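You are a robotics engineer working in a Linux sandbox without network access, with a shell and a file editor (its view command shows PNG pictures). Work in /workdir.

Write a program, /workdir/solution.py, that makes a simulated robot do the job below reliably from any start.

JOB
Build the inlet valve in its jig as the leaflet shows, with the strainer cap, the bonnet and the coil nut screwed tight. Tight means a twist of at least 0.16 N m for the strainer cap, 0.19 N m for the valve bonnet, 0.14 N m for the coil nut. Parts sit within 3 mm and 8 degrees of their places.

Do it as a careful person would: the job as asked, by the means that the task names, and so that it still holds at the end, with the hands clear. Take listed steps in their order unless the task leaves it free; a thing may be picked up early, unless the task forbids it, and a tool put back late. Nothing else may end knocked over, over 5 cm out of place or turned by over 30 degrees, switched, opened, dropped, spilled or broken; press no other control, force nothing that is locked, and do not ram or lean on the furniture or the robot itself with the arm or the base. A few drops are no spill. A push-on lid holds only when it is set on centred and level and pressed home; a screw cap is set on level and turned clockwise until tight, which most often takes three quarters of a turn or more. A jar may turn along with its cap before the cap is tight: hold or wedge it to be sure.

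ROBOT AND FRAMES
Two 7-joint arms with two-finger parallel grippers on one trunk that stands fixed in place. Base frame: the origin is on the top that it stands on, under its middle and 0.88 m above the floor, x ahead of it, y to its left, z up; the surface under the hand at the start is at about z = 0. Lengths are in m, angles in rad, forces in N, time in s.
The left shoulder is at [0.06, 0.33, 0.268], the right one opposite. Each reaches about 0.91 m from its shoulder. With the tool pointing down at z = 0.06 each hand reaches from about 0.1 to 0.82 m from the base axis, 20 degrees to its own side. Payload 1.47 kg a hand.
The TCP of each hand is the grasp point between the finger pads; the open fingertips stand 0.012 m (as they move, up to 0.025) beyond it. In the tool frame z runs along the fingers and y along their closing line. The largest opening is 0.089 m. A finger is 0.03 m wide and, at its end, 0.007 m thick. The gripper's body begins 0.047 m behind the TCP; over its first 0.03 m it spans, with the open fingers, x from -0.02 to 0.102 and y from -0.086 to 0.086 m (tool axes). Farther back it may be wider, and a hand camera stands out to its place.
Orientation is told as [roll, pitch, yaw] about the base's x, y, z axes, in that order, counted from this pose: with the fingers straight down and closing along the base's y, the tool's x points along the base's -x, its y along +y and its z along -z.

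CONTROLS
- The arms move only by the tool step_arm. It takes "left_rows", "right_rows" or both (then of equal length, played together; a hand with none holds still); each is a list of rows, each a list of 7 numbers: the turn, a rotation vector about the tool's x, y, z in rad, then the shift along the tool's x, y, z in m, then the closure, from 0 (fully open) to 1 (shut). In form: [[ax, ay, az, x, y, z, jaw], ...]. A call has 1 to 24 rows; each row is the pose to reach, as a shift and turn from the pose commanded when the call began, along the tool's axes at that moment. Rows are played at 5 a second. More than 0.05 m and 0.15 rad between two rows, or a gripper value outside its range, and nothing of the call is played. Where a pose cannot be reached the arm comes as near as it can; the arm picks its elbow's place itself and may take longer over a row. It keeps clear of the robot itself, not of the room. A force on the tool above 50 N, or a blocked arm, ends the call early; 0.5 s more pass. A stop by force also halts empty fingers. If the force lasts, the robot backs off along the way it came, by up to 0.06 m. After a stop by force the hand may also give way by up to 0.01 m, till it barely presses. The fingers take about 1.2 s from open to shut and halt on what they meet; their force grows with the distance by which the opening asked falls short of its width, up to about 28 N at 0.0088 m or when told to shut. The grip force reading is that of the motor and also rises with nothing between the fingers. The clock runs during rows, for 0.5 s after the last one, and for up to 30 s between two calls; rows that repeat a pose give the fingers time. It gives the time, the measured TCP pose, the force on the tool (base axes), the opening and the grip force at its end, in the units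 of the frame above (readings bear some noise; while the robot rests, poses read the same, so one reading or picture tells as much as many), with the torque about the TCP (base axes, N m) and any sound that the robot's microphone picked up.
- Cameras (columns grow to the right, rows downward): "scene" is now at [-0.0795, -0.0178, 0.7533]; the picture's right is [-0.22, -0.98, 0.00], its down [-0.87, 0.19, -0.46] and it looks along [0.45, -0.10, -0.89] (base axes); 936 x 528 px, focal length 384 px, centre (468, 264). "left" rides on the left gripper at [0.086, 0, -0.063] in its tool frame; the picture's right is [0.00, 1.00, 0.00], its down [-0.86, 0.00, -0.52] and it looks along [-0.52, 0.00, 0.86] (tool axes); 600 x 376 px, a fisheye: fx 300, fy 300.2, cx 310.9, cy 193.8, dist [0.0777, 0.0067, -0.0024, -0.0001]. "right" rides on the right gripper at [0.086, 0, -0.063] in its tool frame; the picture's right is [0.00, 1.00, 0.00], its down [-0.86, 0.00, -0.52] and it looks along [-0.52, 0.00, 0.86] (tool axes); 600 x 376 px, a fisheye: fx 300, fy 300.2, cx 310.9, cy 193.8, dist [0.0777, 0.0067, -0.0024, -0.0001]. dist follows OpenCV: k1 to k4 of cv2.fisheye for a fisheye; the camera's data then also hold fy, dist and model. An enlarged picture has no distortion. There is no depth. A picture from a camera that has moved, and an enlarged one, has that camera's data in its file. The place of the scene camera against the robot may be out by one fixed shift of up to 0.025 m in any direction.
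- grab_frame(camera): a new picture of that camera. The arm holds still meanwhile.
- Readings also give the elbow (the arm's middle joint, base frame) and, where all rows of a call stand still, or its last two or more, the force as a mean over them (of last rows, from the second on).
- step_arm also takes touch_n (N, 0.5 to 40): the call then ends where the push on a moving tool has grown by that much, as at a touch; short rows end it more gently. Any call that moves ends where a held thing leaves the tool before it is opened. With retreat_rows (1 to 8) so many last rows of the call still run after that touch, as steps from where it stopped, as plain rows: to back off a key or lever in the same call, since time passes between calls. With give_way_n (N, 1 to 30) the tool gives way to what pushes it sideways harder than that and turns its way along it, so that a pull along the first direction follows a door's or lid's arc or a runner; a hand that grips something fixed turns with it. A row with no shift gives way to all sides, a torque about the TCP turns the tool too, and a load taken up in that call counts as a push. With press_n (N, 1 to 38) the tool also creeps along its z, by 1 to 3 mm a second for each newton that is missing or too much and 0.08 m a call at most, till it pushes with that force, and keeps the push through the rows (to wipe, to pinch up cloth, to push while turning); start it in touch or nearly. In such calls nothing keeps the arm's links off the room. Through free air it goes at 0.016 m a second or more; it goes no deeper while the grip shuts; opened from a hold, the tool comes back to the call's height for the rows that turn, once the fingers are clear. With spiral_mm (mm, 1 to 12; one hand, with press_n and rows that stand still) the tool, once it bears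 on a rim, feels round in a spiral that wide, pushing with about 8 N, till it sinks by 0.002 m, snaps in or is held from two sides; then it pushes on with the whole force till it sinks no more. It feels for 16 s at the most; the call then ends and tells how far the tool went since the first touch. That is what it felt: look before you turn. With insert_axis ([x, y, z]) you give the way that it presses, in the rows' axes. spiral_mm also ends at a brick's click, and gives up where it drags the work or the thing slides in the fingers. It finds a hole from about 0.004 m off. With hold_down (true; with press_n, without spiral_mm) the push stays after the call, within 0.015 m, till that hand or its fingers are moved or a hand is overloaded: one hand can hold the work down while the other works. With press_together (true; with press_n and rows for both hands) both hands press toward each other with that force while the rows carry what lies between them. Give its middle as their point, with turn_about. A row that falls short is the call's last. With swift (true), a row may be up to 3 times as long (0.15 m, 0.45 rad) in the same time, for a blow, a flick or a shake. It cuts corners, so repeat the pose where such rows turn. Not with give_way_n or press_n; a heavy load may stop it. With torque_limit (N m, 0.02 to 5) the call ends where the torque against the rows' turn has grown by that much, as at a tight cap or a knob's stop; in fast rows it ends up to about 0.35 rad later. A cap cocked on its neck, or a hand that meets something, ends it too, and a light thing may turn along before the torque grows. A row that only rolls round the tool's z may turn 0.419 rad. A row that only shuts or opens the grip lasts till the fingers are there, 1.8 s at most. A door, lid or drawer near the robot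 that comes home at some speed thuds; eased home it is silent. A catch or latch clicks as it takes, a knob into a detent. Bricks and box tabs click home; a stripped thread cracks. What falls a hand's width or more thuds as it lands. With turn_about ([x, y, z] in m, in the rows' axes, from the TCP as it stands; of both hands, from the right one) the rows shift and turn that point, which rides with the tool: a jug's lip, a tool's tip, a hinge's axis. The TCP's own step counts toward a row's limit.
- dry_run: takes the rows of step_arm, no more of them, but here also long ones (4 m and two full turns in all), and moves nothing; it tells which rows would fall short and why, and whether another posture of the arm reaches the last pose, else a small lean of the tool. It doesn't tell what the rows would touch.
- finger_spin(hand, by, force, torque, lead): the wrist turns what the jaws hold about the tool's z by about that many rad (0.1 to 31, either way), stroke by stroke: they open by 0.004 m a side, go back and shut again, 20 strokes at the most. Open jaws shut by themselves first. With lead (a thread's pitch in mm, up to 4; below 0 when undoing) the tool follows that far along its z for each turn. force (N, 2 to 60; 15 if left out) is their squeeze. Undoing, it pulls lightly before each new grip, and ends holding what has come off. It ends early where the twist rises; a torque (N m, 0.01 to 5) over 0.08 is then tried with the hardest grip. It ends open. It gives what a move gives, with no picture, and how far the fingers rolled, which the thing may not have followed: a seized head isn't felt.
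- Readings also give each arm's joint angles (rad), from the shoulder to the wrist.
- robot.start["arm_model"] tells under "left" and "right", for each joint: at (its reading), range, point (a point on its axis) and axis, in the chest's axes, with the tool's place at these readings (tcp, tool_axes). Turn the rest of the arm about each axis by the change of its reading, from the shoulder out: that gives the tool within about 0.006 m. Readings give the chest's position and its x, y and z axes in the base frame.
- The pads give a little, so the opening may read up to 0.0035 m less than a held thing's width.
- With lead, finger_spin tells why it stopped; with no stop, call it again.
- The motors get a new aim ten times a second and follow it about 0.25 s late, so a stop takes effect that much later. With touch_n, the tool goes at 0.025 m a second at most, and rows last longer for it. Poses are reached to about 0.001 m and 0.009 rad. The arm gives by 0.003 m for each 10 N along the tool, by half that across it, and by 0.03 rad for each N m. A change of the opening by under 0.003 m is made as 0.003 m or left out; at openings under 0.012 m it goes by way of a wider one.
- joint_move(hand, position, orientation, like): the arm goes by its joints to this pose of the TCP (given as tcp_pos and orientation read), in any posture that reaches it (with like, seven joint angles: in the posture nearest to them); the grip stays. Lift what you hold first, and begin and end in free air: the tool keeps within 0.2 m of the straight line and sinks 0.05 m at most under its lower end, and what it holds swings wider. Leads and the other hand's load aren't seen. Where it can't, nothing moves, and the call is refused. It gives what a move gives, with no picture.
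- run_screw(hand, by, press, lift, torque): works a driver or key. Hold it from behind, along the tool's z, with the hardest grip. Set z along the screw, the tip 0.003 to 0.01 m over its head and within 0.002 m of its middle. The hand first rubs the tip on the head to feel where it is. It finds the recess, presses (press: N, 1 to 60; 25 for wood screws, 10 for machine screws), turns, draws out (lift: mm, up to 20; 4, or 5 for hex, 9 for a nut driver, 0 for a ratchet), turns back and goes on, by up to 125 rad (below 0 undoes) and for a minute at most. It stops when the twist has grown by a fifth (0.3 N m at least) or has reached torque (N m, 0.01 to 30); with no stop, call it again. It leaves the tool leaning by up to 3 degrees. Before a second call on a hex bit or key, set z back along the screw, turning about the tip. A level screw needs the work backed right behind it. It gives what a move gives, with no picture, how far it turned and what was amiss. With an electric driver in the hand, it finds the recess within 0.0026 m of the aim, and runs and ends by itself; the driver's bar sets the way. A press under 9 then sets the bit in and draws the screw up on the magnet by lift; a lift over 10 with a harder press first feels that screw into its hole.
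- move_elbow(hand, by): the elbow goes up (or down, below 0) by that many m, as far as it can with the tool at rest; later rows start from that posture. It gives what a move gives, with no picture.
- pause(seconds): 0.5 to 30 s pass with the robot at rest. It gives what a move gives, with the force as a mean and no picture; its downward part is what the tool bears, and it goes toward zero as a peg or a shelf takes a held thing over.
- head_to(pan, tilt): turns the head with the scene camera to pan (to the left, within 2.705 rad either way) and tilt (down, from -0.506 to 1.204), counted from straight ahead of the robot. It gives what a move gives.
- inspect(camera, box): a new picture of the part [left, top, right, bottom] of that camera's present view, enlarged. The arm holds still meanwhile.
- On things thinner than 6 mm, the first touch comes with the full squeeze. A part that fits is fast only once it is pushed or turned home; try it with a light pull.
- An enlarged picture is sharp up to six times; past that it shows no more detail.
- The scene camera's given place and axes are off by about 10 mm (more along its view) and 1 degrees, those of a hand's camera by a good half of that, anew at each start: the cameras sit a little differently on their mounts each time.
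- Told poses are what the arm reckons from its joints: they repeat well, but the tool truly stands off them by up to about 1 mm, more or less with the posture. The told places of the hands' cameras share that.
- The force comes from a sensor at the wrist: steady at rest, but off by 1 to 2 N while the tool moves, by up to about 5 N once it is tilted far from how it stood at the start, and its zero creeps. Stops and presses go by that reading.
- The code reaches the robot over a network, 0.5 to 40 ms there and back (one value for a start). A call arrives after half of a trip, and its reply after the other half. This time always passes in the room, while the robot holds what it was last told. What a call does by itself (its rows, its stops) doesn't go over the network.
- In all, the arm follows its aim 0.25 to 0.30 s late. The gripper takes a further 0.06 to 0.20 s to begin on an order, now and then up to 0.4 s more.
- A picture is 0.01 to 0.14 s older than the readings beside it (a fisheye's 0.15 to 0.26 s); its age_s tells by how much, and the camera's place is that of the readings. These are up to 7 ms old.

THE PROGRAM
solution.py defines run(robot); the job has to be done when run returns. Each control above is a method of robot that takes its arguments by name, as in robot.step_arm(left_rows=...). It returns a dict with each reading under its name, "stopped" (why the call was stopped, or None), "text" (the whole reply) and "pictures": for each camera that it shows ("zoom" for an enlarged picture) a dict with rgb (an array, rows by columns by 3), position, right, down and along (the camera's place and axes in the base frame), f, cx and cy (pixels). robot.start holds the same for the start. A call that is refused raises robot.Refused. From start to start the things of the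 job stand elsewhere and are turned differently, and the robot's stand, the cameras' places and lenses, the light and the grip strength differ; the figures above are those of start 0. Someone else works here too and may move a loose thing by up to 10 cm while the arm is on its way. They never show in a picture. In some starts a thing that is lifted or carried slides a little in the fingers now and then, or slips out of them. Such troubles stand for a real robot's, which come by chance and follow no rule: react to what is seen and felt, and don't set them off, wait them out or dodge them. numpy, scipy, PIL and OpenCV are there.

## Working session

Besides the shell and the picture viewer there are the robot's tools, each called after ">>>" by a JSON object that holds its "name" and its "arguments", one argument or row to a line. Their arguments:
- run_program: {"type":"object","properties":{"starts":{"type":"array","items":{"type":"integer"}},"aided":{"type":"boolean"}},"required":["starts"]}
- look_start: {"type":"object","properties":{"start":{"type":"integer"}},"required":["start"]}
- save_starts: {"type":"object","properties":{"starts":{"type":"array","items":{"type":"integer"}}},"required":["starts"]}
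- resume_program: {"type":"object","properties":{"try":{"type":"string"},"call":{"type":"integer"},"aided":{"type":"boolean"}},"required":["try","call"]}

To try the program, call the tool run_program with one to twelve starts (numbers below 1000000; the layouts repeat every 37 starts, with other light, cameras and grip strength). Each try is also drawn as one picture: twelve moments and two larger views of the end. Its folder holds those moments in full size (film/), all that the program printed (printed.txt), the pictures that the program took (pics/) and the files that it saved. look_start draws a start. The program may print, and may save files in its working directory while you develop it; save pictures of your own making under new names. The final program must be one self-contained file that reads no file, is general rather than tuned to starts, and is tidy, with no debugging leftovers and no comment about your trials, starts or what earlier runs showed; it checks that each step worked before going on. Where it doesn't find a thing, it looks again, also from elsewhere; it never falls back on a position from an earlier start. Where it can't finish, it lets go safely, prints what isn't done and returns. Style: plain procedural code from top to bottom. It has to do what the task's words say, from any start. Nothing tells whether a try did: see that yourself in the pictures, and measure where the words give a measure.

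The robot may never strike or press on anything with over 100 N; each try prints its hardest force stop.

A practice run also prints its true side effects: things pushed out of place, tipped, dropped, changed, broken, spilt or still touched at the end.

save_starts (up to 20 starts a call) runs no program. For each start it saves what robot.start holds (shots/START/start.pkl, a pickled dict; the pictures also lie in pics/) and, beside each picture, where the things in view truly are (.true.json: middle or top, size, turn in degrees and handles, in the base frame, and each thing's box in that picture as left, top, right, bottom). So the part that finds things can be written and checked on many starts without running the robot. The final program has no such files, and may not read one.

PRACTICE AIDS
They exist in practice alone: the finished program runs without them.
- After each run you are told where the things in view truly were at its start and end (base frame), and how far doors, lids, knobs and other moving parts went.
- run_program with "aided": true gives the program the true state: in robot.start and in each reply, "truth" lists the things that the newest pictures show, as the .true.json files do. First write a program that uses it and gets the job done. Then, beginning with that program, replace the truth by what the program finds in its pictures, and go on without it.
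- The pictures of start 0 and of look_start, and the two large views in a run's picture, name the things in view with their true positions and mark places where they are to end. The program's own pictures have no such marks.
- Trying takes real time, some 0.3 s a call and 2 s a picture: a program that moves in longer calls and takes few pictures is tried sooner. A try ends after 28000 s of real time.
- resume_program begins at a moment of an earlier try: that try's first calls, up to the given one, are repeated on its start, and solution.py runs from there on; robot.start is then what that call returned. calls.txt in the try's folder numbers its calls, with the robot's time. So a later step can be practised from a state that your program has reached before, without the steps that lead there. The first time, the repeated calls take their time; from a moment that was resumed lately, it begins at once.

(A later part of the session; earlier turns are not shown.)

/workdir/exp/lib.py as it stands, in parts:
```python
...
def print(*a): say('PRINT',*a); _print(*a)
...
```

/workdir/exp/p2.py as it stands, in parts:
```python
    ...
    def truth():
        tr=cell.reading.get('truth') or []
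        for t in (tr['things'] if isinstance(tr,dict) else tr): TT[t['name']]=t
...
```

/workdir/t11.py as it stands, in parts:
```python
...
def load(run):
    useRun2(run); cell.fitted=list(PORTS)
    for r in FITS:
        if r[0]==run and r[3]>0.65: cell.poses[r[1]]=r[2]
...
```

```bash
cd /workdir && cat runs/036_start1140/log.txt | cut -c1-330
```

```text
[1375.5]     grab_frame {'camera': 'scene'} -> None {'taken': ''} xyz [ 265.2 -147.5  136.2] F None T None w 27.2
[1375.5] start [('soleno', array([ 269., -148.,   81.]), -88.0, 0), ('coil n', array([ 265., -148.,  113.]), -29.0, 0), ('valve ', array([ 265., -148.,   76.]), 96.0, 0)]
[1429.8]     finger_spin {'by': 15, 'force': 25, 'torque': 0.28, 'lead': 1.5} -> None {'fingers rolled': 14.992, 'strokes': 6} xyz [ 265.3 -147.8  134.1] F [-0.3, -0.1, 0.2] T [0.01, -0.07, -0.01] w 41.3
[1429.8]     grab_frame {'camera': 'scene'} -> None {'taken': ''} xyz [ 265.3 -147.8  134.1] F None T None w 41.3
[1429.8] rolled 15.0 [('soleno', array([ 269., -148.,   81.]), -88.0, 0), ('coil n', array([ 266., -147.,  111.]), -161.0, 0), ('valve ', array([ 266., -147.,   76.]), 96.0, 0)]
[1485.3]     finger_spin {'by': 15, 'force': 25, 'torque': 0.28, 'lead': 1.5} -> None {'fingers rolled': 14.992, 'strokes': 6} xyz [ 265.8 -147.5  130.4] F [-0.2, -0.1, 0.2] T [0.01, -0.05, 0.0] w 39.2
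[1485.3]     grab_frame {'camera': 'scene'} -> None {'taken': ''} xyz [ 265.8 -147.5  130.4] F None T None w 39.2
[1485.3] rolled 30.0 [('soleno', array([ 269., -148.,   81.]), -88.0, 0), ('coil n', array([ 265., -147.,  108.]), 59.0, 0), ('valve ', array([ 265., -147.,   76.]), 96.0, 0)]
[1503.0]     finger_spin {'by': 2.5, 'force': 25, 'torque': 0.28, 'lead': 1.5} -> None {'fingers rolled': 2.496, 'strokes': 2} xyz [ 264.7 -146.9  130.9] F [-0.1, -0.1, 0.3] T [0.03, -0.05, 0.0] w 39.6
[1503.0]     grab_frame {'camera': 'scene'} -> None {'taken': ''} xyz [ 264.7 -146.9  130.9] F None T None w 39.6
[1503.0] rolled 32.5 [('soleno', array([ 269., -148.,   81.]), -88.0, 0), ('coil n', array([ 265., -147.,  107.]), -84.0, 0), ('valve ', array([ 265., -147.,   76.]), 96.0, 0)]
[1520.9]     finger_spin {'by': 2.5, 'force': 25, 'torque': 0.28, 'lead': 1.5} -> None {'fingers rolled': 2.496, 'strokes': 2} xyz [ 265.6 -147.5  130.4] F [-0.1, 0.0, 0.2] T [0.01, -0.04, 0.0] w 42.0
[1520.9]     grab_frame {'camera': 'scene'} -> None {'taken': ''} xyz [ 265.6 -147.5  130.4] F None T None w 42.0
[1520.9] rolled 35.0 [('soleno', array([ 269., -148.,   81.]), -88.0, 0), ('coil n', array([ 265., -147.,  107.]), 133.0, 0), ('valve ', array([ 265., -147.,   76.]), 96.0, 0)]
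[1538.3]     finger_spin {'by': 2.5, 'force': 25, 'torque': 0.28, 'lead': 1.5} -> None {'fingers rolled': 2.496, 'strokes': 2} xyz [ 265.3 -147.6  130.8] F [0.0, -0.1, 0.3] T [0.02, -0.03, -0.01] w 42.0
[1538.3]     grab_frame {'camera': 'scene'} -> None {'taken': ''} xyz [ 265.3 -147.6  130.8] F None T None w 42.0
[1538.3] rolled 37.5 [('soleno', array([ 269., -148.,   81.]), -88.0, 0), ('coil n', array([ 265., -147.,  106.]), -8.0, 0), ('valve ', array([ 265., -147.,   76.]), 96.0, 0)]
[1560.9]     finger_spin {'by': 2.5, 'force': 25, 'torque': 0.28, 'lead': 1.5} -> the twist at the wrist rose to the torque asked for {'fingers rolled': 0.175, 'strokes': 2} xyz [ 264.9 -147.8  130.9] F [0.1, 0.0, 0.1] T [0.0, -0.02, 0.0] w 39.6
[1560.9]     grab_frame {'camera': 'scene'} -> None {'taken': ''} xyz [ 264.9 -147.8  130.9] F None T None w 39.6
[1560.9] rolled 37.6 [('soleno', array([ 269., -148.,   80.]), -98.0, 0), ('coil n', array([ 265., -147.,  106.]), -40.0, 0), ('valve ', array([ 265., -147.,   76.]), 86.0, 0)]
[1573.6]   seated? d [ 0.1 -0.1 -0. ] tilt 0.3 yaw 0.0 score 1.05 truth [ 265. -147.  106.] tilt 0 -40.0
[1581.8]   seated? d [-0.4 -0.2  0. ] tilt 0.2 yaw -9.4 score 1.02 truth [ 269. -148.   80.] tilt 0 -98.0
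[1581.8] pick left solenoid coil pitch 0 w 42.0 cost 0.50 [ 1.2  0.2  0.   1.9 -0.   1.  -1.6]
[1588.6]   sight solenoid coil True moved [ 0.2845 -0.1711  0.    ] truth [ 269. -148.   80.] tilt 0
[1595.8]   picked w 42.0 grip 27.4 held [-0.0218  0.     21.8704] F [0.1, -0.2, 0.4]
[1596.9] torque [0.01, 0.01, 0.0] [0.3, -0.1, 0.5]
[1598.1] torque [0.03, -0.01, -0.01] [0.3, -0.3, 0.3]
[1599.2] torque [-0.01, 0.02, -0.01] [0.1, 0.0, 0.2]
[1599.2]   release pitch -0 (265.1,-147.5,80.7) tilt 0.1 az 23
[1611.6]   seated? d [-0.2 -0.6  0.1] tilt 0.5 yaw -0.5 score 1.03 truth [ 269. -148.   80.] tilt 0 -89.0
[1611.6]     grab_frame {'camera': 'scene'} -> None {'taken': ''} xyz [ 286.4 -155.2  154.2] F None T None w 88.4
[1611.6] turned [('soleno', array([ 269., -148.,   80.]), -89.0, 0), ('coil n', array([ 265., -147.,  106.]), -40.0, 0), ('valve ', array([ 265., -147.,   76.]), 86.0, 0)]
[1611.6] pick left solenoid coil pitch 0 w 42.0 cost 0.51 [ 1.2  0.2  0.   1.9 -0.   1.   0.6]
[1618.3]   sight solenoid coil True moved [-0.0443  0.2235  0.    ] truth [ 269. -148.   80.] tilt 0
[1625.3]   picked w 42.0 grip 27.1 held [-0.2062  0.     21.6519] F [0.2, 0.0, 0.3]
[1626.5] torque [0.05, 0.0, 0.0] [0.7, 0.0, 0.3]
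[1627.6] torque [0.0, 0.02, -0.01] [0.4, 0.1, 0.4]
[1628.8] torque [0.0, 0.02, 0.0] [0.1, 0.2, 0.2]
[1628.8]   release pitch -0 (264.9,-147.7,81.4) tilt 0.2 az 76
[1641.0]   seated? d [ 0.1 -0.8  0.1] tilt 0.4 yaw 8.7 score 1.02 truth [ 269. -147.   80.] tilt 0 -80.0
[1641.0]     grab_frame {'camera': 'scene'} -> None {'taken': ''} xyz [ 245.3 -157.1  155. ] F None T None w 88.4
[1641.0] turned [('soleno', array([ 269., -147.,   80.]), -80.0, 0), ('coil n', array([ 265., -147.,  106.]), -40.0, 0), ('valve ', array([ 265., -147.,   76.]), 86.0, 0)]
[1652.7]   seated? d [ 0.2 -0.1  0.1] tilt 0.3 yaw 0.0 score 1.05 truth [ 265. -147.  106.] tilt 0 -40.0
[1652.7] pick left coil nut pitch 0 w 28.0 cost 0.01 [ 1.2  0.2  0.   1.9 -0.   1.1  1. ]
[1657.5]   sight coil nut True moved [0.1404 0.1637 0.    ] truth [ 265. -147.  106.] tilt 0
[1664.5]   picked w 26.8 grip 28.2 held [ 0.0575  0.     22.364 ] F [0.0, 0.5, 0.5]
[1676.4]     finger_spin {'by': 15, 'force': 25, 'torque': 0.28, 'lead': 1.5} -> the twist at the wrist rose to the torque asked for {'fingers rolled': 0.017, 'strokes': 2} xyz [ 265.5 -147.5  128.4] F [0.1, -0.1, 0.0] T [0.02, -0.02, 0.0] w 40.0
[1688.8]   seated? d [-0.6 -0.2 -0. ] tilt 0.4 yaw -0.0 score 1.02 truth [ 265. -148.  106.] tilt 0 -42.0
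[1697.1]   seated? d [-0.6 -0.7 -0.1] tilt 0.2 yaw 5.8 score 0.85 truth [ 269. -147.   80.] tilt 0 -82.0
[1697.1]     grab_frame {'camera': 'scene'} -> None {'taken': ''} xyz [ 266.1 -169.9  155. ] F None T None w 88.4
[1697.1] end [('soleno', array([ 269., -147.,   80.]), -82.0, 0), ('coil n', array([ 265., -148.,  106.]), -42.0, 0), ('valve ', array([ 265., -148.,   76.]), 84.0, 0)]
```

```bash
cd /workdir; grep -n "finger_spin" runs/034_start1140/log.txt | cut -c1-300; for r in 028_start1113 031_start1126 028_start1110; do grep -n "finger_spin" runs/$r/log.txt | cut -c1-300; done
```

```text
28:[ 363.8]     finger_spin {'by': 15, 'force': 25, 'torque': 0.32, 'lead': 1.5} -> None {'fingers rolled': 14.992, 'strokes': 6} xyz [265.  -80.1  75.3] F [-0.4, 0.0, -0.1] T [-0.01, -0.07, 0.0] w 48.0
29:[ 415.5]     finger_spin {'by': 15, 'force': 25, 'torque': 0.32, 'lead': 1.5} -> the twist at the wrist rose to the torque asked for {'fingers rolled': 9.931, 'strokes': 5} xyz [265.2 -79.5  72.2] F [-0.1, -0.2, 0.0] T [0.03, -0.03, 0.0] w 48.0
126:[1063.2]     finger_spin {'by': 15, 'force': 25, 'torque': 0.38, 'lead': 1.5} -> None {'fingers rolled': 14.992, 'strokes': 6} xyz [ 265.  -147.8   75.1] F [0.0, -0.1, 0.3] T [0.02, -0.02, 0.01] w 74.0
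127:[1116.3]     finger_spin {'by': 15, 'force': 25, 'torque': 0.38, 'lead': 1.5} -> the twist at the wrist rose to the torque asked for {'fingers rolled': 9.931, 'strokes': 5} xyz [ 264.2 -147.5   73.6] F [-0.2, 0.0, 0.3] T [0.02, -0.05, 0.01] w 74.0
194:[1429.0]     finger_spin {'by': 15, 'force': 25, 'torque': 0.28, 'lead': 1.5} -> None {'fingers rolled': 14.992, 'strokes': 6} xyz [ 264.7 -147.3  132.7] F [-0.2, -0.1, 0.2] T [0.02, -0.06, 0.0] w 41.3
195:[1484.1]     finger_spin {'by': 15, 'force': 25, 'torque': 0.28, 'lead': 1.5} -> None {'fingers rolled': 14.992, 'strokes': 6} xyz [ 265.1 -147.2  129.7] F [-0.1, 0.1, 0.4] T [-0.01, -0.05, 0.0] w 39.2
196:[1532.9]     finger_spin {'by': 15, 'force': 25, 'torque': 0.28, 'lead': 1.5} -> the twist at the wrist rose to the torque asked for {'fingers rolled': 7.662, 'strokes': 5} xyz [ 264.5 -148.2  130. ] F [-0.2, -0.2, 0.3] T [0.02, -0.06, -0.01] w 39.2
28:[ 363.6]     finger_spin {'by': 15, 'force': 25, 'torque': 0.32, 'lead': 1.5} -> None {'fingers rolled': 14.992, 'strokes': 6} xyz [264.4 -79.3  75.4] F [0.3, -0.3, 0.4] T [0.05, 0.05, 0.01] w 47.6
29:[ 416.7]     finger_spin {'by': 15, 'force': 25, 'torque': 0.32, 'lead': 1.5} -> the twist at the wrist rose to the torque asked for {'fingers rolled': 9.809, 'strokes': 6} xyz [264.9 -79.9  73.6] F [0.6, -0.2, 0.1] T [0.04, 0.09, 0.0] w 47.2
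116:[ 961.5]     finger_spin {'by': 15, 'force': 25, 'torque': 0.38, 'lead': 1.5} -> None {'fingers rolled': 14.992, 'strokes': 6} xyz [ 265.1 -147.6   75.1] F [1.3, -0.5, -0.6] T [0.07, 0.19, -0.01] w 73.6
117:[1033.2]     finger_spin {'by': 15, 'force': 25, 'torque': 0.38, 'lead': 1.5} -> the twist at the wrist rose to the torque asked for {'fingers rolled': 10.018, 'strokes': 7} xyz [ 265.6 -147.1   71.8] F [1.0, -0.7, -0.5] T [0.1, 0.14, -0.01] w 73.6
147:[1237.2]     finger_spin {'by': 15, 'force': 25, 'torque': 0.28, 'lead': 1.5} -> None {'fingers rolled': 14.992, 'strokes': 6} xyz [ 265.  -147.6  132.8] F [1.7, -0.8, -0.5] T [0.11, 0.24, -0.02] w 41.6
148:[1302.6]     finger_spin {'by': 15, 'force': 25, 'torque': 0.28, 'lead': 1.5} -> None {'fingers rolled': 14.992, 'strokes': 7} xyz [ 265.1 -148.   129.8] F [1.8, -0.8, -0.7] T [0.12, 0.25, -0.01] w 41.2
149:[1343.2]     finger_spin {'by': 15, 'force': 25, 'torque': 0.28, 'lead': 1.5} -> the twist at the wrist rose to the torque asked for {'fingers rolled': 7.645, 'strokes': 5} xyz [ 265.5 -147.7  129.6] F [1.7, -0.9, -0.4] T [0.14, 0.24, -0.02] w 41.2
28:[ 382.6]     finger_spin {'by': 15, 'force': 25, 'torque': 0.32, 'lead': 1.5} -> None {'fingers rolled': 14.992, 'strokes': 6} xyz [ 264.8 -131.2   75.2] F [-0.2, 0.1, -0.5] T [-0.01, -0.02, 0.0] w 47.9
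29:[ 434.9]     finger_spin {'by': 15, 'force': 25, 'torque': 0.32, 'lead': 1.5} -> the twist at the wrist rose to the torque asked for {'fingers rolled': 9.564, 'strokes': 5} xyz [ 265.2 -130.5   72.5] F [-0.1, 0.3, -0.3] T [-0.04, -0.01, 0.0] w 49.0
102:[ 840.5]     finger_spin {'by': 15, 'force': 25, 'torque': 0.38, 'lead': 1.5} -> None {'fingers rolled': 14.992, 'strokes': 6} xyz [ 264.6 -197.5   75.8] F [1.0, -0.4, 0.1] T [0.07, 0.14, 0.01] w 74.5
103:[ 893.2]     finger_spin {'by': 15, 'force': 25, 'torque': 0.38, 'lead': 1.5} -> the twist at the wrist rose to the torque asked for {'fingers rolled': 9.599, 'strokes': 5} xyz [ 264.8 -197.6   74.6] F [1.1, -0.6, 0.0] T [0.08, 0.15, 0.01] w 74.5
142:[1222.5]     finger_spin {'by': 15, 'force': 25, 'torque': 0.28, 'lead': 1.5} -> None {'fingers rolled': 14.992, 'strokes': 6} xyz [ 263.9 -198.   130.9] F [-0.8, -0.4, 0.9] T [0.05, -0.12, 0.01] w 39.2
143:[1286.2]     finger_spin {'by': 15, 'force': 25, 'torque': 0.28, 'lead': 1.5} -> None {'fingers rolled': 14.992, 'strokes': 6} xyz [ 264.  -198.   129.1] F [-0.8, -0.3, 0.5] T [0.05, -0.12, 0.01] w 39.2
144:[1333.6]     finger_spin {'by': 15, 'force': 25, 'torque': 0.28, 'lead': 1.5} -> the twist at the wrist rose to the torque asked for {'fingers rolled': 7.4, 'strokes': 5} xyz [ 264.  -197.4  128.9] F [-1.0, -0.2, 0.8] T [0.03, -0.18, 0.0] w 39.6
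28:[ 365.1]     finger_spin {'by': 15, 'force': 25, 'torque': 0.32, 'lead': 1.5} -> None {'fingers rolled': 14.992, 'strokes': 6} xyz [265.  -80.4  75.4] F [-0.5, -0.2, 0.1] T [0.03, -0.06, -0.01] w 47.9
29:[ 427.1]     finger_spin {'by': 15, 'force': 25, 'torque': 0.32, 'lead': 1.5} -> the twist at the wrist rose to the torque asked for {'fingers rolled': 10.158, 'strokes': 7} xyz [264.4 -79.7  72.3] F [-0.2, 0.0, 0.4] T [0.0, -0.02, -0.01] w 47.5
107:[ 895.2]     finger_spin {'by': 15, 'force': 25, 'torque': 0.38, 'lead': 1.5} -> None {'fingers rolled': 14.992, 'strokes': 6} xyz [ 265.5 -148.6   74.6] F [0.4, 0.1, -1.4] T [-0.02, 0.08, 0.01] w 74.2
108:[ 948.5]     finger_spin {'by': 15, 'force': 25, 'torque': 0.38, 'lead': 1.5} -> the twist at the wrist rose to the torque asked for {'fingers rolled': 9.704, 'strokes': 5} xyz [ 264.9 -148.8   73.2] F [0.8, 0.3, -1.3] T [-0.06, 0.13, 0.01] w 74.9
137:[1135.2]     finger_spin {'by': 15, 'force': 25, 'torque': 0.28, 'lead': 1.5} -> None {'fingers rolled': 14.992, 'strokes': 6} xyz [ 264.6 -148.2  132.7] F [0.1, -1.3, 0.3] T [0.19, 0.01, 0.0] w 40.7
138:[1198.4]     finger_spin {'by': 15, 'force': 25, 'torque': 0.28, 'lead': 1.5} -> None {'fingers rolled': 14.992, 'strokes': 6} xyz [ 265.  -148.6  130.3] F [0.0, -1.6, 0.1] T [0.25, 0.0, -0.01] w 40.7
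139:[1245.6]     finger_spin {'by': 15, 'force': 25, 'torque': 0.28, 'lead': 1.5} -> the twist at the wrist rose to the torque asked for {'fingers rolled': 7.557, 'strokes': 5} xyz [ 264.9 -148.1  129. ] F [-0.4, -1.5, -0.2] T [0.23, -0.06, -0.01] w 40.7
```

```bash
cd /workdir && ls runs | head -60 | tr '\n' ' '; ls exp; grep -l "torque_limit\|wrist_torque" exp/*.py
```

```text
003_start3 004_start3 005_start3 006_start3 007_start13 008_start33 009_start33 010_start33 011_start33 012_start0 012_start16 012_start23 012_start4 013_start37 013_start41 013_start53 013_start57 013_start60 013_start65 014_start105 014_start109 014_start77 014_start81 014_start82 014_start84 014_start88 014_start90 014_start91 014_start97 014_start98 014_start99 015_start98 016_start98 017_start42 017_start50 017_start70 018_start50 019_start50 020_start50 021_start42 022_start42 023_start42 024_start1110 024_start1111 024_start1112 024_start1113 024_start1114 024_start1115 024_start1116 024_start1118 024_start1119 024_start1121 024_start1122 024_start1124 028_start1110 028_start1111 028_start1113 028_start1114 028_start1116 028_start1118 base0.py
drop.py
e1.py
e2.py
e20.py
e3.py
lib.py
p1.py
p2.py
p3.py
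p4.py
p5.py
ref.py
x1.py
exp/e20.py
exp/lib.py
exp/x1.py
```

```bash
cd /workdir && cat exp/x1.py; for r in 017_start42 018_start50 019_start50 020_start50 021_start42 022_start42 023_start42; do echo == $r; ls runs/$r | tr '\n' ' '; grep -h "finger_spin\|torque\|yaw" runs/$r/log.txt runs/$r/printed.txt 2>/dev/null | cut -c1-220 | head -40; done
```

```text
def resumed(key):
    h=cell.held.hand; start=tool(h)
    def st(tag):
        order('grab_frame',camera=h); order('grab_frame',camera='scene')
        say(tag,[(n[-4:],TT[n]['yaw'],TT[n]['centre'][2]) for n in('coil nut','solenoid coil','valve bonnet','inlet valve body')])
    st('start')
    for by in (15,15,4,2,2,2,2):
        r=order("finger_spin", hand=h, by=by, force=25, torque=0.18, lead=1.5); st('spin')
        if r['stopped']: break
    cell.aim[h]=tool(h)
    def twist(limit,angle):
        set_fingers(h,0.04); cell.aim[h]=tool(h); set_fingers(h,0); a=cell.aim[h]; z=order('pause',seconds=0.5)[h+'_wrist_torque'][2]
        out=[]
        for k in range(1,angle):
            play(h,np.array([a@spin(k*0.035)]*2)); r=cell.reading; out.append((round(turn_vector((inverse(a)@tool(h))[:3,:3])[2]/DEG,1),round(r[h+'_wrist_torque'][2]-z,3)))
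            if abs(out[-1][1])>limit: break
        say(out); set_fingers(h,0.04); st('twist'); glide(h,a)
    twist(0.25,14)
    for tq in (0.21,0.28,0.35,0.5,0.8):
        r=order("finger_spin", hand=h, by=2, force=25, torque=tq, lead=1.5); st('spin'); say([l for l in r['text'].split('\n') if 'sound' in l or 'hear' in l])
== 017_start42
cal.pkl calls.txt ck.pkl film film.png pics printed.txt shots.pkl solution.py truth.pkl [ 365.7]     finger_spin {'by': 12, 'force': 25, 'torque': 0.24, 'lead': 1.5} -> None {'left_mean force': [-1.05, -0.27, 0.18], 'right_mean force': [-0.16, 0.06, 0.18], 'fingers rolled': 12.008, 'strokes': 5} z 75.6 F [-
== 018_start50
cal.pkl calls.txt ck.pkl film film.png log.txt pics printed.txt shots.pkl solution.py truth.pkl [ 344.3]     finger_spin {'by': 8, 'force': 25, 'torque': 0.24, 'lead': 1.5} -> None {'fingers rolled': 7.994, 'strokes': 4} xyz [264.7 -79.7  77.7] F [-0.5, 0.2, 0.4] T [-0.02, -0.08, 0.0] w 47.9
left_wrist_torque: [-0.04, -0.09, -0.01]
right_wrist_torque: [-0.02, -0.08, 0.0]
[ 344.3] {'name': 'strainer cap', 'centre': [0.265, -0.08, 0.056], 'size': [0.032, 0.032, 0.024], 'yaw': 76.0, 'tilt': 0, 'foot_top_z': [0.044, 0.068]}
[ 376.5]     finger_spin {'by': 8, 'force': 25, 'torque': 0.24, 'lead': 1.5} -> None {'fingers rolled': 7.994, 'strokes': 4} xyz [264.5 -81.   75.6] F [-0.4, 0.1, 0.7] T [-0.01, -0.06, 0.0] w 47.9
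left_wrist_torque: [-0.06, -0.05, -0.01]
right_wrist_torque: [-0.01, -0.06, 0.0]
[ 376.5] {'name': 'strainer cap', 'centre': [0.264, -0.08, 0.054], 'size': [0.032, 0.032, 0.024], 'yaw': -20.0, 'tilt': 0, 'foot_top_z': [0.042, 0.066]}
[ 416.9]     finger_spin {'by': 8, 'force': 25, 'torque': 0.24, 'lead': 1.5} -> None {'fingers rolled': 7.994, 'strokes': 4} xyz [265.3 -80.9  74. ] F [-0.8, 0.5, 0.5] T [-0.07, -0.11, 0.01] w 47.6
left_wrist_torque: [-0.06, -0.03, -0.01]
right_wrist_torque: [-0.07, -0.11, 0.01]
[ 416.9] {'name': 'strainer cap', 'centre': [0.265, -0.081, 0.053], 'size': [0.032, 0.032, 0.024], 'yaw': -116.0, 'tilt': 0, 'foot_top_z': [0.041, 0.065]}
[ 433.2]     finger_spin {'by': 8, 'force': 25, 'torque': 0.24, 'lead': 1.5} -> the twist at the wrist rose to the torque asked for {'fingers rolled': 1.169, 'strokes': 3} xyz [265.9 -80.3  73.2] F [-0.4, 0.3, 0.5] T [-0
left_wrist_torque: [-0.05, -0.02, -0.01]
right_wrist_torque: [-0.04, -0.06, 0.01]
stopped: the twist at the wrist rose to the torque asked for
[ 433.2] {'name': 'strainer cap', 'centre': [0.265, -0.081, 0.052], 'size': [0.032, 0.032, 0.024], 'yaw': -176.0, 'tilt': 0, 'foot_top_z': [0.04, 0.064]}
== 019_start50
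cal.pkl calls.txt ck.pkl film film.png log.txt pics printed.txt shots.pkl solution.py truth.pkl == 020_start50
cal.pkl calls.txt ck.pkl film film.png log.txt pics printed.txt shots.pkl solution.py truth.pkl == 021_start42
cal.pkl calls.txt ck.pkl film film.png log.txt pics printed.txt shots.pkl solution.py truth.pkl == 022_start42
cal.pkl calls.txt ck.pkl film film.png log.txt pics printed.txt shots.pkl solution.py truth.pkl [ 801.0]     finger_spin {'by': 20, 'force': 25, 'torque': 0.28500000000000003, 'lead': 1.5} -> None {'fingers rolled': 16.755, 'strokes': 6} xyz [ 264.1 -147.3   75.1] F [0.2, 0.3, 0.1] T [-0.06, 0.02, 0.0] w 74.0
[ 851.2]     finger_spin {'by': 20, 'force': 25, 'torque': 0.28500000000000003, 'lead': 1.5} -> the twist at the wrist rose to the torque asked for {'fingers rolled': 8.098, 'strokes': 5} xyz [ 265.1 -147.    74. ] F [-0
[1045.8]     finger_spin {'by': 20, 'force': 25, 'torque': 0.21000000000000002, 'lead': 1.5} -> None {'fingers rolled': 17.977, 'strokes': 7} xyz [ 264.4 -147.4  132.6] F [-0.1, 0.2, 0.3] T [-0.05, 0.0, 0.0] w 41.2
[1108.5]     finger_spin {'by': 20, 'force': 25, 'torque': 0.21000000000000002, 'lead': 1.5} -> None {'fingers rolled': 16.232, 'strokes': 6} xyz [ 264.8 -147.2  130.3] F [0.2, 0.2, 0.3] T [-0.05, 0.03, 0.0] w 41.2
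[1144.5]     finger_spin {'by': 20, 'force': 25, 'torque': 0.21000000000000002, 'lead': 1.5} -> the twist at the wrist rose to the torque asked for {'fingers rolled': 3.718, 'strokes': 4} xyz [ 265.2 -147.3  129.9] F [0.
== 023_start42
cal.pkl calls.txt ck.pkl film film.png log.txt pics printed.txt shots.pkl solution.py truth.pkl [1043.4]     finger_spin {'by': 15, 'force': 25, 'torque': 0.18, 'lead': 1.5} -> None {'fingers rolled': 14.992, 'strokes': 7} xyz [ 264.3 -147.5  136. ] F [0.1, 0.3, 0.3] T [-0.07, 0.0, 0.01] w 41.9
[1098.6]     finger_spin {'by': 15, 'force': 25, 'torque': 0.18, 'lead': 1.5} -> None {'fingers rolled': 14.992, 'strokes': 6} xyz [ 264.6 -147.8  132.7] F [-0.2, 0.4, 0.5] T [-0.09, -0.03, 0.0] w 39.2
[1117.1]     finger_spin {'by': 4, 'force': 25, 'torque': 0.18, 'lead': 1.5} -> None {'fingers rolled': 3.997, 'strokes': 2} xyz [ 264.1 -147.3  131.5] F [0.2, 0.2, 0.2] T [-0.06, 0.03, 0.0] w 39.2
[1139.3]     finger_spin {'by': 2, 'force': 25, 'torque': 0.18, 'lead': 1.5} -> None {'fingers rolled': 2.007, 'strokes': 2} xyz [ 264.5 -148.1  131.4] F [0.0, 0.2, 0.5] T [-0.05, 0.0, 0.0] w 39.6
[1161.5]     finger_spin {'by': 2, 'force': 25, 'torque': 0.18, 'lead': 1.5} -> None {'fingers rolled': 2.007, 'strokes': 2} xyz [ 264.6 -148.1  131.7] F [0.0, 0.3, 0.5] T [-0.07, 0.01, 0.01] w 41.6
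[1191.4]     finger_spin {'by': 2, 'force': 25, 'torque': 0.18, 'lead': 1.5} -> the twist at the wrist rose to the torque asked for {'fingers rolled': 1.361, 'strokes': 3} xyz [ 264.  -147.6  131.2] F [0.1, 0.0, 0.4] T [
[1216.6]     finger_spin {'by': 2, 'force': 25, 'torque': 0.21, 'lead': 1.5} -> the twist at the wrist rose to the torque asked for {'fingers rolled': 0.175, 'strokes': 2} xyz [ 263.4 -146.6  131. ] F [0.2, -0.1, 0.5] T 
[1237.6]     finger_spin {'by': 2, 'force': 25, 'torque': 0.28, 'lead': 1.5} -> the twist at the wrist rose to the torque asked for {'fingers rolled': 0.017, 'strokes': 2} xyz [ 264.2 -147.5  130.8] F [0.2, 0.1, 0.5] T [
[1250.2]     finger_spin {'by': 2, 'force': 25, 'torque': 0.35, 'lead': 1.5} -> the twist at the wrist rose to the torque asked for {'fingers rolled': 0.017, 'strokes': 2} xyz [ 265.1 -147.4  131. ] F [0.2, 0.1, 0.2] T [
[1267.7]     finger_spin {'by': 2, 'force': 25, 'torque': 0.5, 'lead': 1.5} -> the twist at the wrist rose to the torque asked for {'fingers rolled': 1.239, 'strokes': 2} xyz [ 265.6 -148.   131.3] F [0.0, 0.1, 0.5] T [-
[1284.1]     finger_spin {'by': 2, 'force': 25, 'torque': 0.8, 'lead': 1.5} -> None {'fingers rolled': 2.007, 'strokes': 2} xyz [ 264.5 -148.5  131.4] F [-0.1, 0.1, 0.5] T [-0.03, -0.01, 0.01] w 40.3
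```

```bash
cd /workdir && cat runs/023_start42/log.txt | cut -c1-400 | tail -30; grep -h "^\[.*\] \[(" runs/02[01]*/log.txt runs/019*/log.txt | cut -c1-600 | head; tail -5 runs/020_start50/log.txt | cut -c1-700;  tail -5 runs/021_start42/log.txt | cut -c1-700
```

```text
[1191.4] spin [(' nut', -110.0, 0.106), ('coil', -89.0, 0.08), ('nnet', -54.0, 0.076), ('body', -90.0, 0.03)]
[1201.0] [(np.float64(1.4), 0.16), (np.float64(3.3), 0.18), (np.float64(5.3), 0.16), (np.float64(7.5), 0.19), (np.float64(9.3), 0.21), (np.float64(11.3), 0.29)]
[1202.5]     grab_frame {'camera': 'left'} -> None {'taken': ''} xyz [ 264.1 -147.5  131.1] F None T None w 40.0
[1202.5]     grab_frame {'camera': 'scene'} -> None {'taken': ''} xyz [ 264.1 -147.5  131.1] F None T None w 40.0
[1202.5] twist [(' nut', -120.0, 0.106), ('coil', -91.0, 0.08), ('nnet', -56.0, 0.076), ('body', -90.0, 0.03)]
[1216.6]     finger_spin {'by': 2, 'force': 25, 'torque': 0.21, 'lead': 1.5} -> the twist at the wrist rose to the torque asked for {'fingers rolled': 0.175, 'strokes': 2} xyz [ 263.4 -146.6  131. ] F [0.2, -0.1, 0.5] T [-0.01, 0.04, 0.0] w 41.2
[1216.6]     grab_frame {'camera': 'left'} -> None {'taken': ''} xyz [ 263.4 -146.6  131. ] F None T None w 41.2
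[1216.6]     grab_frame {'camera': 'scene'} -> None {'taken': ''} xyz [ 263.4 -146.6  131. ] F None T None w 41.2
[1216.6] spin [(' nut', -122.0, 0.106), ('coil', -94.0, 0.08), ('nnet', -59.0, 0.076), ('body', -90.0, 0.03)]
[1216.6] []
[1237.6]     finger_spin {'by': 2, 'force': 25, 'torque': 0.28, 'lead': 1.5} -> the twist at the wrist rose to the torque asked for {'fingers rolled': 0.017, 'strokes': 2} xyz [ 264.2 -147.5  130.8] F [0.2, 0.1, 0.5] T [-0.05, 0.04, 0.01] w 39.2
[1237.6]     grab_frame {'camera': 'left'} -> None {'taken': ''} xyz [ 264.2 -147.5  130.8] F None T None w 39.2
[1237.6]     grab_frame {'camera': 'scene'} -> None {'taken': ''} xyz [ 264.2 -147.5  130.8] F None T None w 39.2
[1237.6] spin [(' nut', -123.0, 0.106), ('coil', -95.0, 0.08), ('nnet', -60.0, 0.076), ('body', -90.0, 0.03)]
[1237.6] []
[1250.2]     finger_spin {'by': 2, 'force': 25, 'torque': 0.35, 'lead': 1.5} -> the twist at the wrist rose to the torque asked for {'fingers rolled': 0.017, 'strokes': 2} xyz [ 265.1 -147.4  131. ] F [0.2, 0.1, 0.2] T [-0.05, 0.02, 0.01] w 41.6
[1250.2]     grab_frame {'camera': 'left'} -> None {'taken': ''} xyz [ 265.1 -147.4  131. ] F None T None w 41.6
[1250.2]     grab_frame {'camera': 'scene'} -> None {'taken': ''} xyz [ 265.1 -147.4  131. ] F None T None w 41.6
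[1250.2] spin [(' nut', -123.0, 0.106), ('coil', -95.0, 0.08), ('nnet', -60.0, 0.076), ('body', -90.0, 0.03)]
[1250.2] []
[1267.7]     finger_spin {'by': 2, 'force': 25, 'torque': 0.5, 'lead': 1.5} -> the twist at the wrist rose to the torque asked for {'fingers rolled': 1.239, 'strokes': 2} xyz [ 265.6 -148.   131.3] F [0.0, 0.1, 0.5] T [-0.04, 0.0, 0.02] w 41.6
[1267.7]     grab_frame {'camera': 'left'} -> None {'taken': ''} xyz [ 265.6 -148.   131.3] F None T None w 41.6
[1267.7]     grab_frame {'camera': 'scene'} -> None {'taken': ''} xyz [ 265.6 -148.   131.3] F None T None w 41.6
[1267.7] spin [(' nut', -123.0, 0.106), ('coil', -95.0, 0.08), ('nnet', -60.0, 0.076), ('body', -90.0, 0.03)]
[1267.7] []
[1284.1]     finger_spin {'by': 2, 'force': 25, 'torque': 0.8, 'lead': 1.5} -> None {'fingers rolled': 2.007, 'strokes': 2} xyz [ 264.5 -148.5  131.4] F [-0.1, 0.1, 0.5] T [-0.03, -0.01, 0.01] w 40.3
[1284.1]     grab_frame {'camera': 'left'} -> None {'taken': ''} xyz [ 264.5 -148.5  131.4] F None T None w 40.3
[1284.1]     grab_frame {'camera': 'scene'} -> None {'taken': ''} xyz [ 264.5 -148.5  131.4] F None T None w 40.3
[1284.1] spin [(' nut', -123.0, 0.106), ('coil', -95.0, 0.08), ('nnet', -60.0, 0.076), ('body', -90.0, 0.03)]
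[1284.1] []
[ 391.8] dz -0.004 asked 18 w 18.4 grip 0.1 F [-0.2, 0.3, 0.7]
[ 393.9] dz -0.004 asked 15 w 15.100000000000001 grip 1.6 F [-0.2, 0.3, 1.8]
[ 396.3] dz -0.004 asked 12 w 13.6 grip 7.1 F [-0.5, 0.5, 1.1]
[ 398.7] dz -0.004 asked 9 w 13.899999999999999 grip 17.5 F [-0.6, 0.2, 0.8]
[ 400.9] dz -0.004 asked 5 w 13.6 grip 17.2 F [-0.7, 0.5, 0.6]
    ~~~~~^^^^^^^^^^^^^^^^^^^^^^^^^^^
  File "solution.py", line 1254, in go_to
    raise Trouble(f"the {hand} arm finds no clear way")
<run_path>.Trouble: the left arm finds no clear way
```

```bash
cd /workdir && sed -n '118,132p' runs/034_start1140/log.txt | cut -c1-300; cat > t42.py <<'E'
import pickle,glob,re
for d in sorted(glob.glob('runs/0[23]*')):
    try: T=pickle.load(open(d+'/truth.pkl','rb')); L=open(d+'/log.txt').read()
    except: continue
    if '===== coil nut' not in L: continue
    out=[]
    for a,b in (('strainer cap','valve diaphragm'),('valve bonnet','solenoid coil'),('coil nut','xxx')):
        seg=L.split('===== '+a)[1].split('===== '+b)[0]
        s=[l for l in seg.split('\n') if 'seated?' in l]
        ro=re.findall(r"'fingers rolled': ([\d.]+), 'strokes': (\d+)",seg)
        lo=re.findall(r"above goal by ([\d.]+)",seg)
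        out.append(f"{sum(float(x) for x,_ in ro):5.2f} {ro[-1][1]} h {lo[-1]} {s and s[-1].split()[-1]}->{T[a]['yaw']}")
    print(d[5:],' | '.join(out),'body',T['inlet valve body']['yaw'])
E
python3 t42.py
```

```text
[ 961.0]   picked w 50.0 grip 27.5 held [ 0.0951  0.     -3.5013] F [-0.3, 0.3, 0.9]
[ 966.6]   sight large port True moved [-0.2011  0.2952  0.    ] 
[ 968.0] PRINT FORCED DROP valve bonnet [1. 0. 0.]
[ 971.7] PRINT Trouble: forced.
[ 986.4]   seated? d [0.1 0.  5.6] tilt 0.1 yaw -0.0 score 0.92 truth [ 265. -148.   82.] tilt 0 83.0
[ 986.4] pick left valve bonnet pitch 0 w 50.0 cost 0.07 [ 1.2  0.2  0.   2.  -0.   0.9 -2.8]
[ 990.9]   sight valve bonnet True moved [-0.0022 -0.4674 -0.    ] truth [ 265. -148.   82.] tilt 0
[ 998.1]   picked w 49.6 grip 27.7 held [ 0.2943  0.     -3.5566] F [-0.4, -0.2, 0.4]
[1063.2]     finger_spin {'by': 15, 'force': 25, 'torque': 0.38, 'lead': 1.5} -> None {'fingers rolled': 14.992, 'strokes': 6} xyz [ 265.  -147.8   75.1] F [0.0, -0.1, 0.3] T [0.02, -0.02, 0.01] w 74.0
[1116.3]     finger_spin {'by': 15, 'force': 25, 'torque': 0.38, 'lead': 1.5} -> the twist at the wrist rose to the torque asked for {'fingers rolled': 9.931, 'strokes': 5} xyz [ 264.2 -147.5   73.6] F [-0.2, 0.0, 0.3] T [0.02, -0.05, 0.01] w 74.0
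[1128.0]   seated? d [ 0.2  0.3 -0.5] tilt 0.3 yaw 0.0 score 0.93 truth [ 265. -148.   76.] tilt 0 83.0
[1128.0] ===== solenoid coil
[1128.0] pick left solenoid coil pitch 15 w 42.0 cost 0.39 [ 1.1  0.9  0.   1.1  0.   0.9 -0.1]
[1135.4]   sight solenoid coil True moved [-0.1891  0.304   0.    ] truth [ 406. -338.   30.] tilt 0
[1142.6]   picked w 41.6 grip 27.4 held [-1.372  0.    13.509] F [0.3, -0.3, 0.9]Traceback (most recent call last):
  File "/workdir/t42.py", line 8, in <module>
    seg=L.split('===== '+a)[1].split('===== '+b)[0]
        ~~~~~~~~~~~~~~~~~~~^^^
IndexError: list index out of range
```

```bash
cd /workdir && sed -i "s/if '===== coil nut' not in L: continue/if '===== coil nut' not in L or '===== strainer cap' not in L: continue/" t42.py && python3 t42.py
```

```text
028_start1110 25.15 7 h 5.3 -179.0->180.0 | 24.70 5 h 5.3 -81.0->-82.0 | 37.54 5 h 6.6 167.0->167.0 body -90.0
028_start1111 24.89 6 h 6.4 -174.0->-175.0 | 25.26 6 h 8.3 77.0->75.0 | 41.59 6 h 11.0 102.0->102.0 body -90.0
028_start1113 24.80 6 h 7.1 -105.0->-106.0 | 25.01 7 h 6.2 59.0->55.0 | 37.63 5 h 7.9 110.0->110.0 body -90.0
028_start1114 25.05 6 h 7.1 144.0->143.0 | 25.08 6 h 6.8 136.0->136.0 | 37.37 5 h 9.1 75.0->75.0 body -90.0
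028_start1118 24.23 5 h 6.2 -157.0->-158.0 | 26.72 7 h 5.4 68.0->68.0 | 37.40 5 h 7.5 -158.0->-158.0 body -90.0
028_start1119 25.08 6 h 5.4 170.0->170.0 | 25.19 6 h 5.1 103.0->103.0 | 37.72 5 h 6.9 135.0->135.0 body -90.0
028_start1121 25.36 6 h 6.2 17.0->17.0 | 24.92 6 h 5.7 -59.0->-60.0 | 41.38 7 h 10.8 -143.0->-143.0 body -90.0
031_start1116 24.92 5 h 7.3 71.0->70.0 | 24.99 6 h 5.8 -83.0->-83.0 | 37.52 5 h 7.0 132.0->132.0 body -90.0
031_start1124 25.34 6 h 6.5 165.0->164.0 | 25.10 6 h 5.8 123.0->123.0 | 37.54 5 h 8.2 92.0->92.0 body -90.0
031_start1126 24.56 5 h 6.2 109.0->109.0 | 24.59 5 h 6.3 -36.0->-37.0 | 37.38 5 h 7.4 56.0->56.0 body -90.0
031_start1130 25.34 6 h 6.3 61.0->60.0 | 25.22 6 h 5.7 53.0->53.0 | 37.65 5 h 7.4 157.0->157.0 body -90.0
031_start1141 25.34 6 h 6.3 -109.0->-109.0 | 25.38 6 h 5.8 148.0->147.0 | 40.49 6 h 10.7 -102.0->-102.0 body -90.0
032_start1117 25.08 6 h 6.8 84.0->83.0 | 25.06 5 h 5.8 123.0->123.0 | 37.89 5 h 8.5 41.0->41.0 body -90.0
032_start1127 25.27 6 h 6.7 -113.0->-113.0 | 25.06 6 h 6.0 147.0->146.0 | 37.75 5 h 7.2 135.0->135.0 body -90.0
032_start1133 24.71 6 h 6.3 11.0->11.0 | 25.43 6 h 5.7 -102.0->-102.0 | 37.65 5 h 7.4 84.0->84.0 body -90.0
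032_start1134 25.08 5 h 6.2 96.0->96.0 | 25.17 6 h 6.1 -133.0->-134.0 | 37.75 5 h 7.5 -2.0->-2.0 body -90.0
032_start1135 24.87 6 h 6.2 138.0->138.0 | 25.17 6 h 5.8 168.0->169.0 | 41.12 6 h 10.5 87.0->87.0 body -90.0
032_start1138 25.06 6 h 6.1 51.0->50.0 | 24.85 5 h 5.5 148.0->147.0 | 37.91 5 h 7.5 1.0->1.0 body -90.0
032_start1139 25.17 6 h 6.4 -177.0->-177.0 | 25.27 6 h 5.8 78.0->77.0 | 37.65 5 h 7.7 10.0->10.0 body -90.0
032_start1145 25.10 6 h 6.3 -154.0->-154.0 | 24.91 6 h 5.5 118.0->119.0 | 39.86 5 h 10.9 62.0->62.0 body -90.0
034_start1112 24.82 6 h 6.2 -151.0->-151.0 | 25.20 6 h 5.7 163.0->163.0 | 37.30 5 h 7.4 101.0->101.0 body -90.0
034_start1122 24.78 5 h 5.9 90.0->90.0 | 25.13 6 h 5.6 -145.0->-145.0 | 37.73 5 h 7.4 -135.0->-135.0 body -90.0
034_start1129 24.99 6 h 6.3 -111.0->-112.0 | 25.34 6 h 5.9 80.0->79.0 | 37.49 6 h 7.4 16.0->16.0 body -90.0
034_start1132 25.52 6 h 6.6 44.0->44.0 | 24.99 6 h 5.7 82.0->81.0 | 37.40 5 h 7.2 158.0->158.0 body -90.0
034_start1140 24.92 5 h 6.0 -161.0->-161.0 | 24.92 5 h 1.7 83.0->84.0 | 37.65 5 h 7.7 -41.0->-41.0 body -90.0
035_start1131 24.82 7 h 6.2 147.0->146.0 | 25.15 6 h 5.8 81.0->80.0 | 37.66 5 h 7.4 -120.0->-120.0 body -90.0
```

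```bash
cd /workdir && cat > t43.py <<'E'
import pickle,sys
from types import SimpleNamespace
S=pickle.load(open(f'runs/{sys.argv[1]}/shots.pkl','rb'))
last=None
for s in S:
    if s.t>float(sys.argv[2]):
        r=[(s.truth[n]['yaw'],s.truth[n]['centre']) if n in s.truth else None for n in ('valve bonnet','solenoid coil','inlet valve body','strainer cap')]
        if r!=last: print(round(s.t,1),s.tag,r)
        last=r
E
python3 t43.py 034_start1140 1110
```

```text
1121.7 c:valve bonnet [(83.0, [0.265, -0.148, 0.076]), (-164.0, [0.406, -0.338, 0.03]), (-90.0, [0.265, -0.119, 0.03]), (-161.0, [0.265, -0.08, 0.052])]
1150.0 s:solenoid coil [(83.0, [0.265, -0.148, 0.076]), (84.0, [0.409, -0.24, 0.105]), (-90.0, [0.265, -0.119, 0.03]), (-161.0, [0.265, -0.08, 0.052])]
1164.9 m:solenoid coil [(83.0, [0.265, -0.148, 0.076]), (84.0, [0.401, -0.24, 0.03]), (-90.0, [0.265, -0.119, 0.03]), (-161.0, [0.265, -0.08, 0.052])]
1196.9 i:solenoid coil [(83.0, [0.265, -0.148, 0.076]), (-82.0, [0.304, -0.128, 0.149]), (-90.0, [0.265, -0.119, 0.03]), (-161.0, [0.265, -0.08, 0.052])]
1198.2 i:solenoid coil [(83.0, [0.265, -0.148, 0.076]), (-82.0, [0.269, -0.147, 0.149]), (-90.0, [0.265, -0.119, 0.03]), (-161.0, [0.265, -0.08, 0.052])]
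1216.2 c:solenoid coil [(83.0, [0.265, -0.148, 0.076]), (-82.0, [0.269, -0.148, 0.08]), (-90.0, [0.265, -0.119, 0.03]), (-161.0, [0.265, -0.08, 0.052])]
1253.8 i:solenoid coil [(96.0, [0.266, -0.148, 0.076]), (-89.0, [0.31, -0.136, 0.145]), (-90.0, [0.266, -0.119, 0.03]), (-161.0, [0.266, -0.08, 0.052])]
1255.0 i:solenoid coil [(96.0, [0.266, -0.148, 0.076]), (-89.0, [0.272, -0.146, 0.145]), (-90.0, [0.266, -0.119, 0.03]), (-161.0, [0.266, -0.08, 0.052])]
1277.6 i:solenoid coil [(96.0, [0.266, -0.147, 0.076]), (-89.0, [0.271, -0.148, 0.187]), (-90.0, [0.266, -0.118, 0.03]), (-161.0, [0.266, -0.079, 0.052])]
1280.8 s:solenoid coil [(96.0, [0.266, -0.147, 0.076]), (-83.0, [0.341, -0.239, 0.102]), (-90.0, [0.266, -0.118, 0.03]), (-161.0, [0.266, -0.079, 0.052])]
1294.5 m:solenoid coil [(96.0, [0.266, -0.147, 0.076]), (-83.0, [0.341, -0.239, 0.03]), (-90.0, [0.266, -0.118, 0.03]), (-161.0, [0.266, -0.079, 0.052])]
1320.7 i:solenoid coil [(96.0, [0.266, -0.147, 0.076]), (-88.0, [0.232, -0.136, 0.149]), (-90.0, [0.266, -0.118, 0.03]), (-161.0, [0.266, -0.079, 0.052])]
1322.8 i:solenoid coil [(96.0, [0.266, -0.147, 0.076]), (-88.0, [0.27, -0.148, 0.15]), (-90.0, [0.266, -0.118, 0.03]), (-161.0, [0.266, -0.079, 0.052])]
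1340.8 c:solenoid coil [(96.0, [0.266, -0.147, 0.076]), (-88.0, [0.27, -0.148, 0.081]), (-90.0, [0.266, -0.118, 0.03]), (-161.0, [0.266, -0.079, 0.052])]
1538.6 c:coil nut [(84.0, [0.265, -0.147, 0.076]), (-100.0, [0.268, -0.148, 0.08]), (-90.0, [0.265, -0.118, 0.03]), (-161.0, [0.265, -0.079, 0.052])]
```

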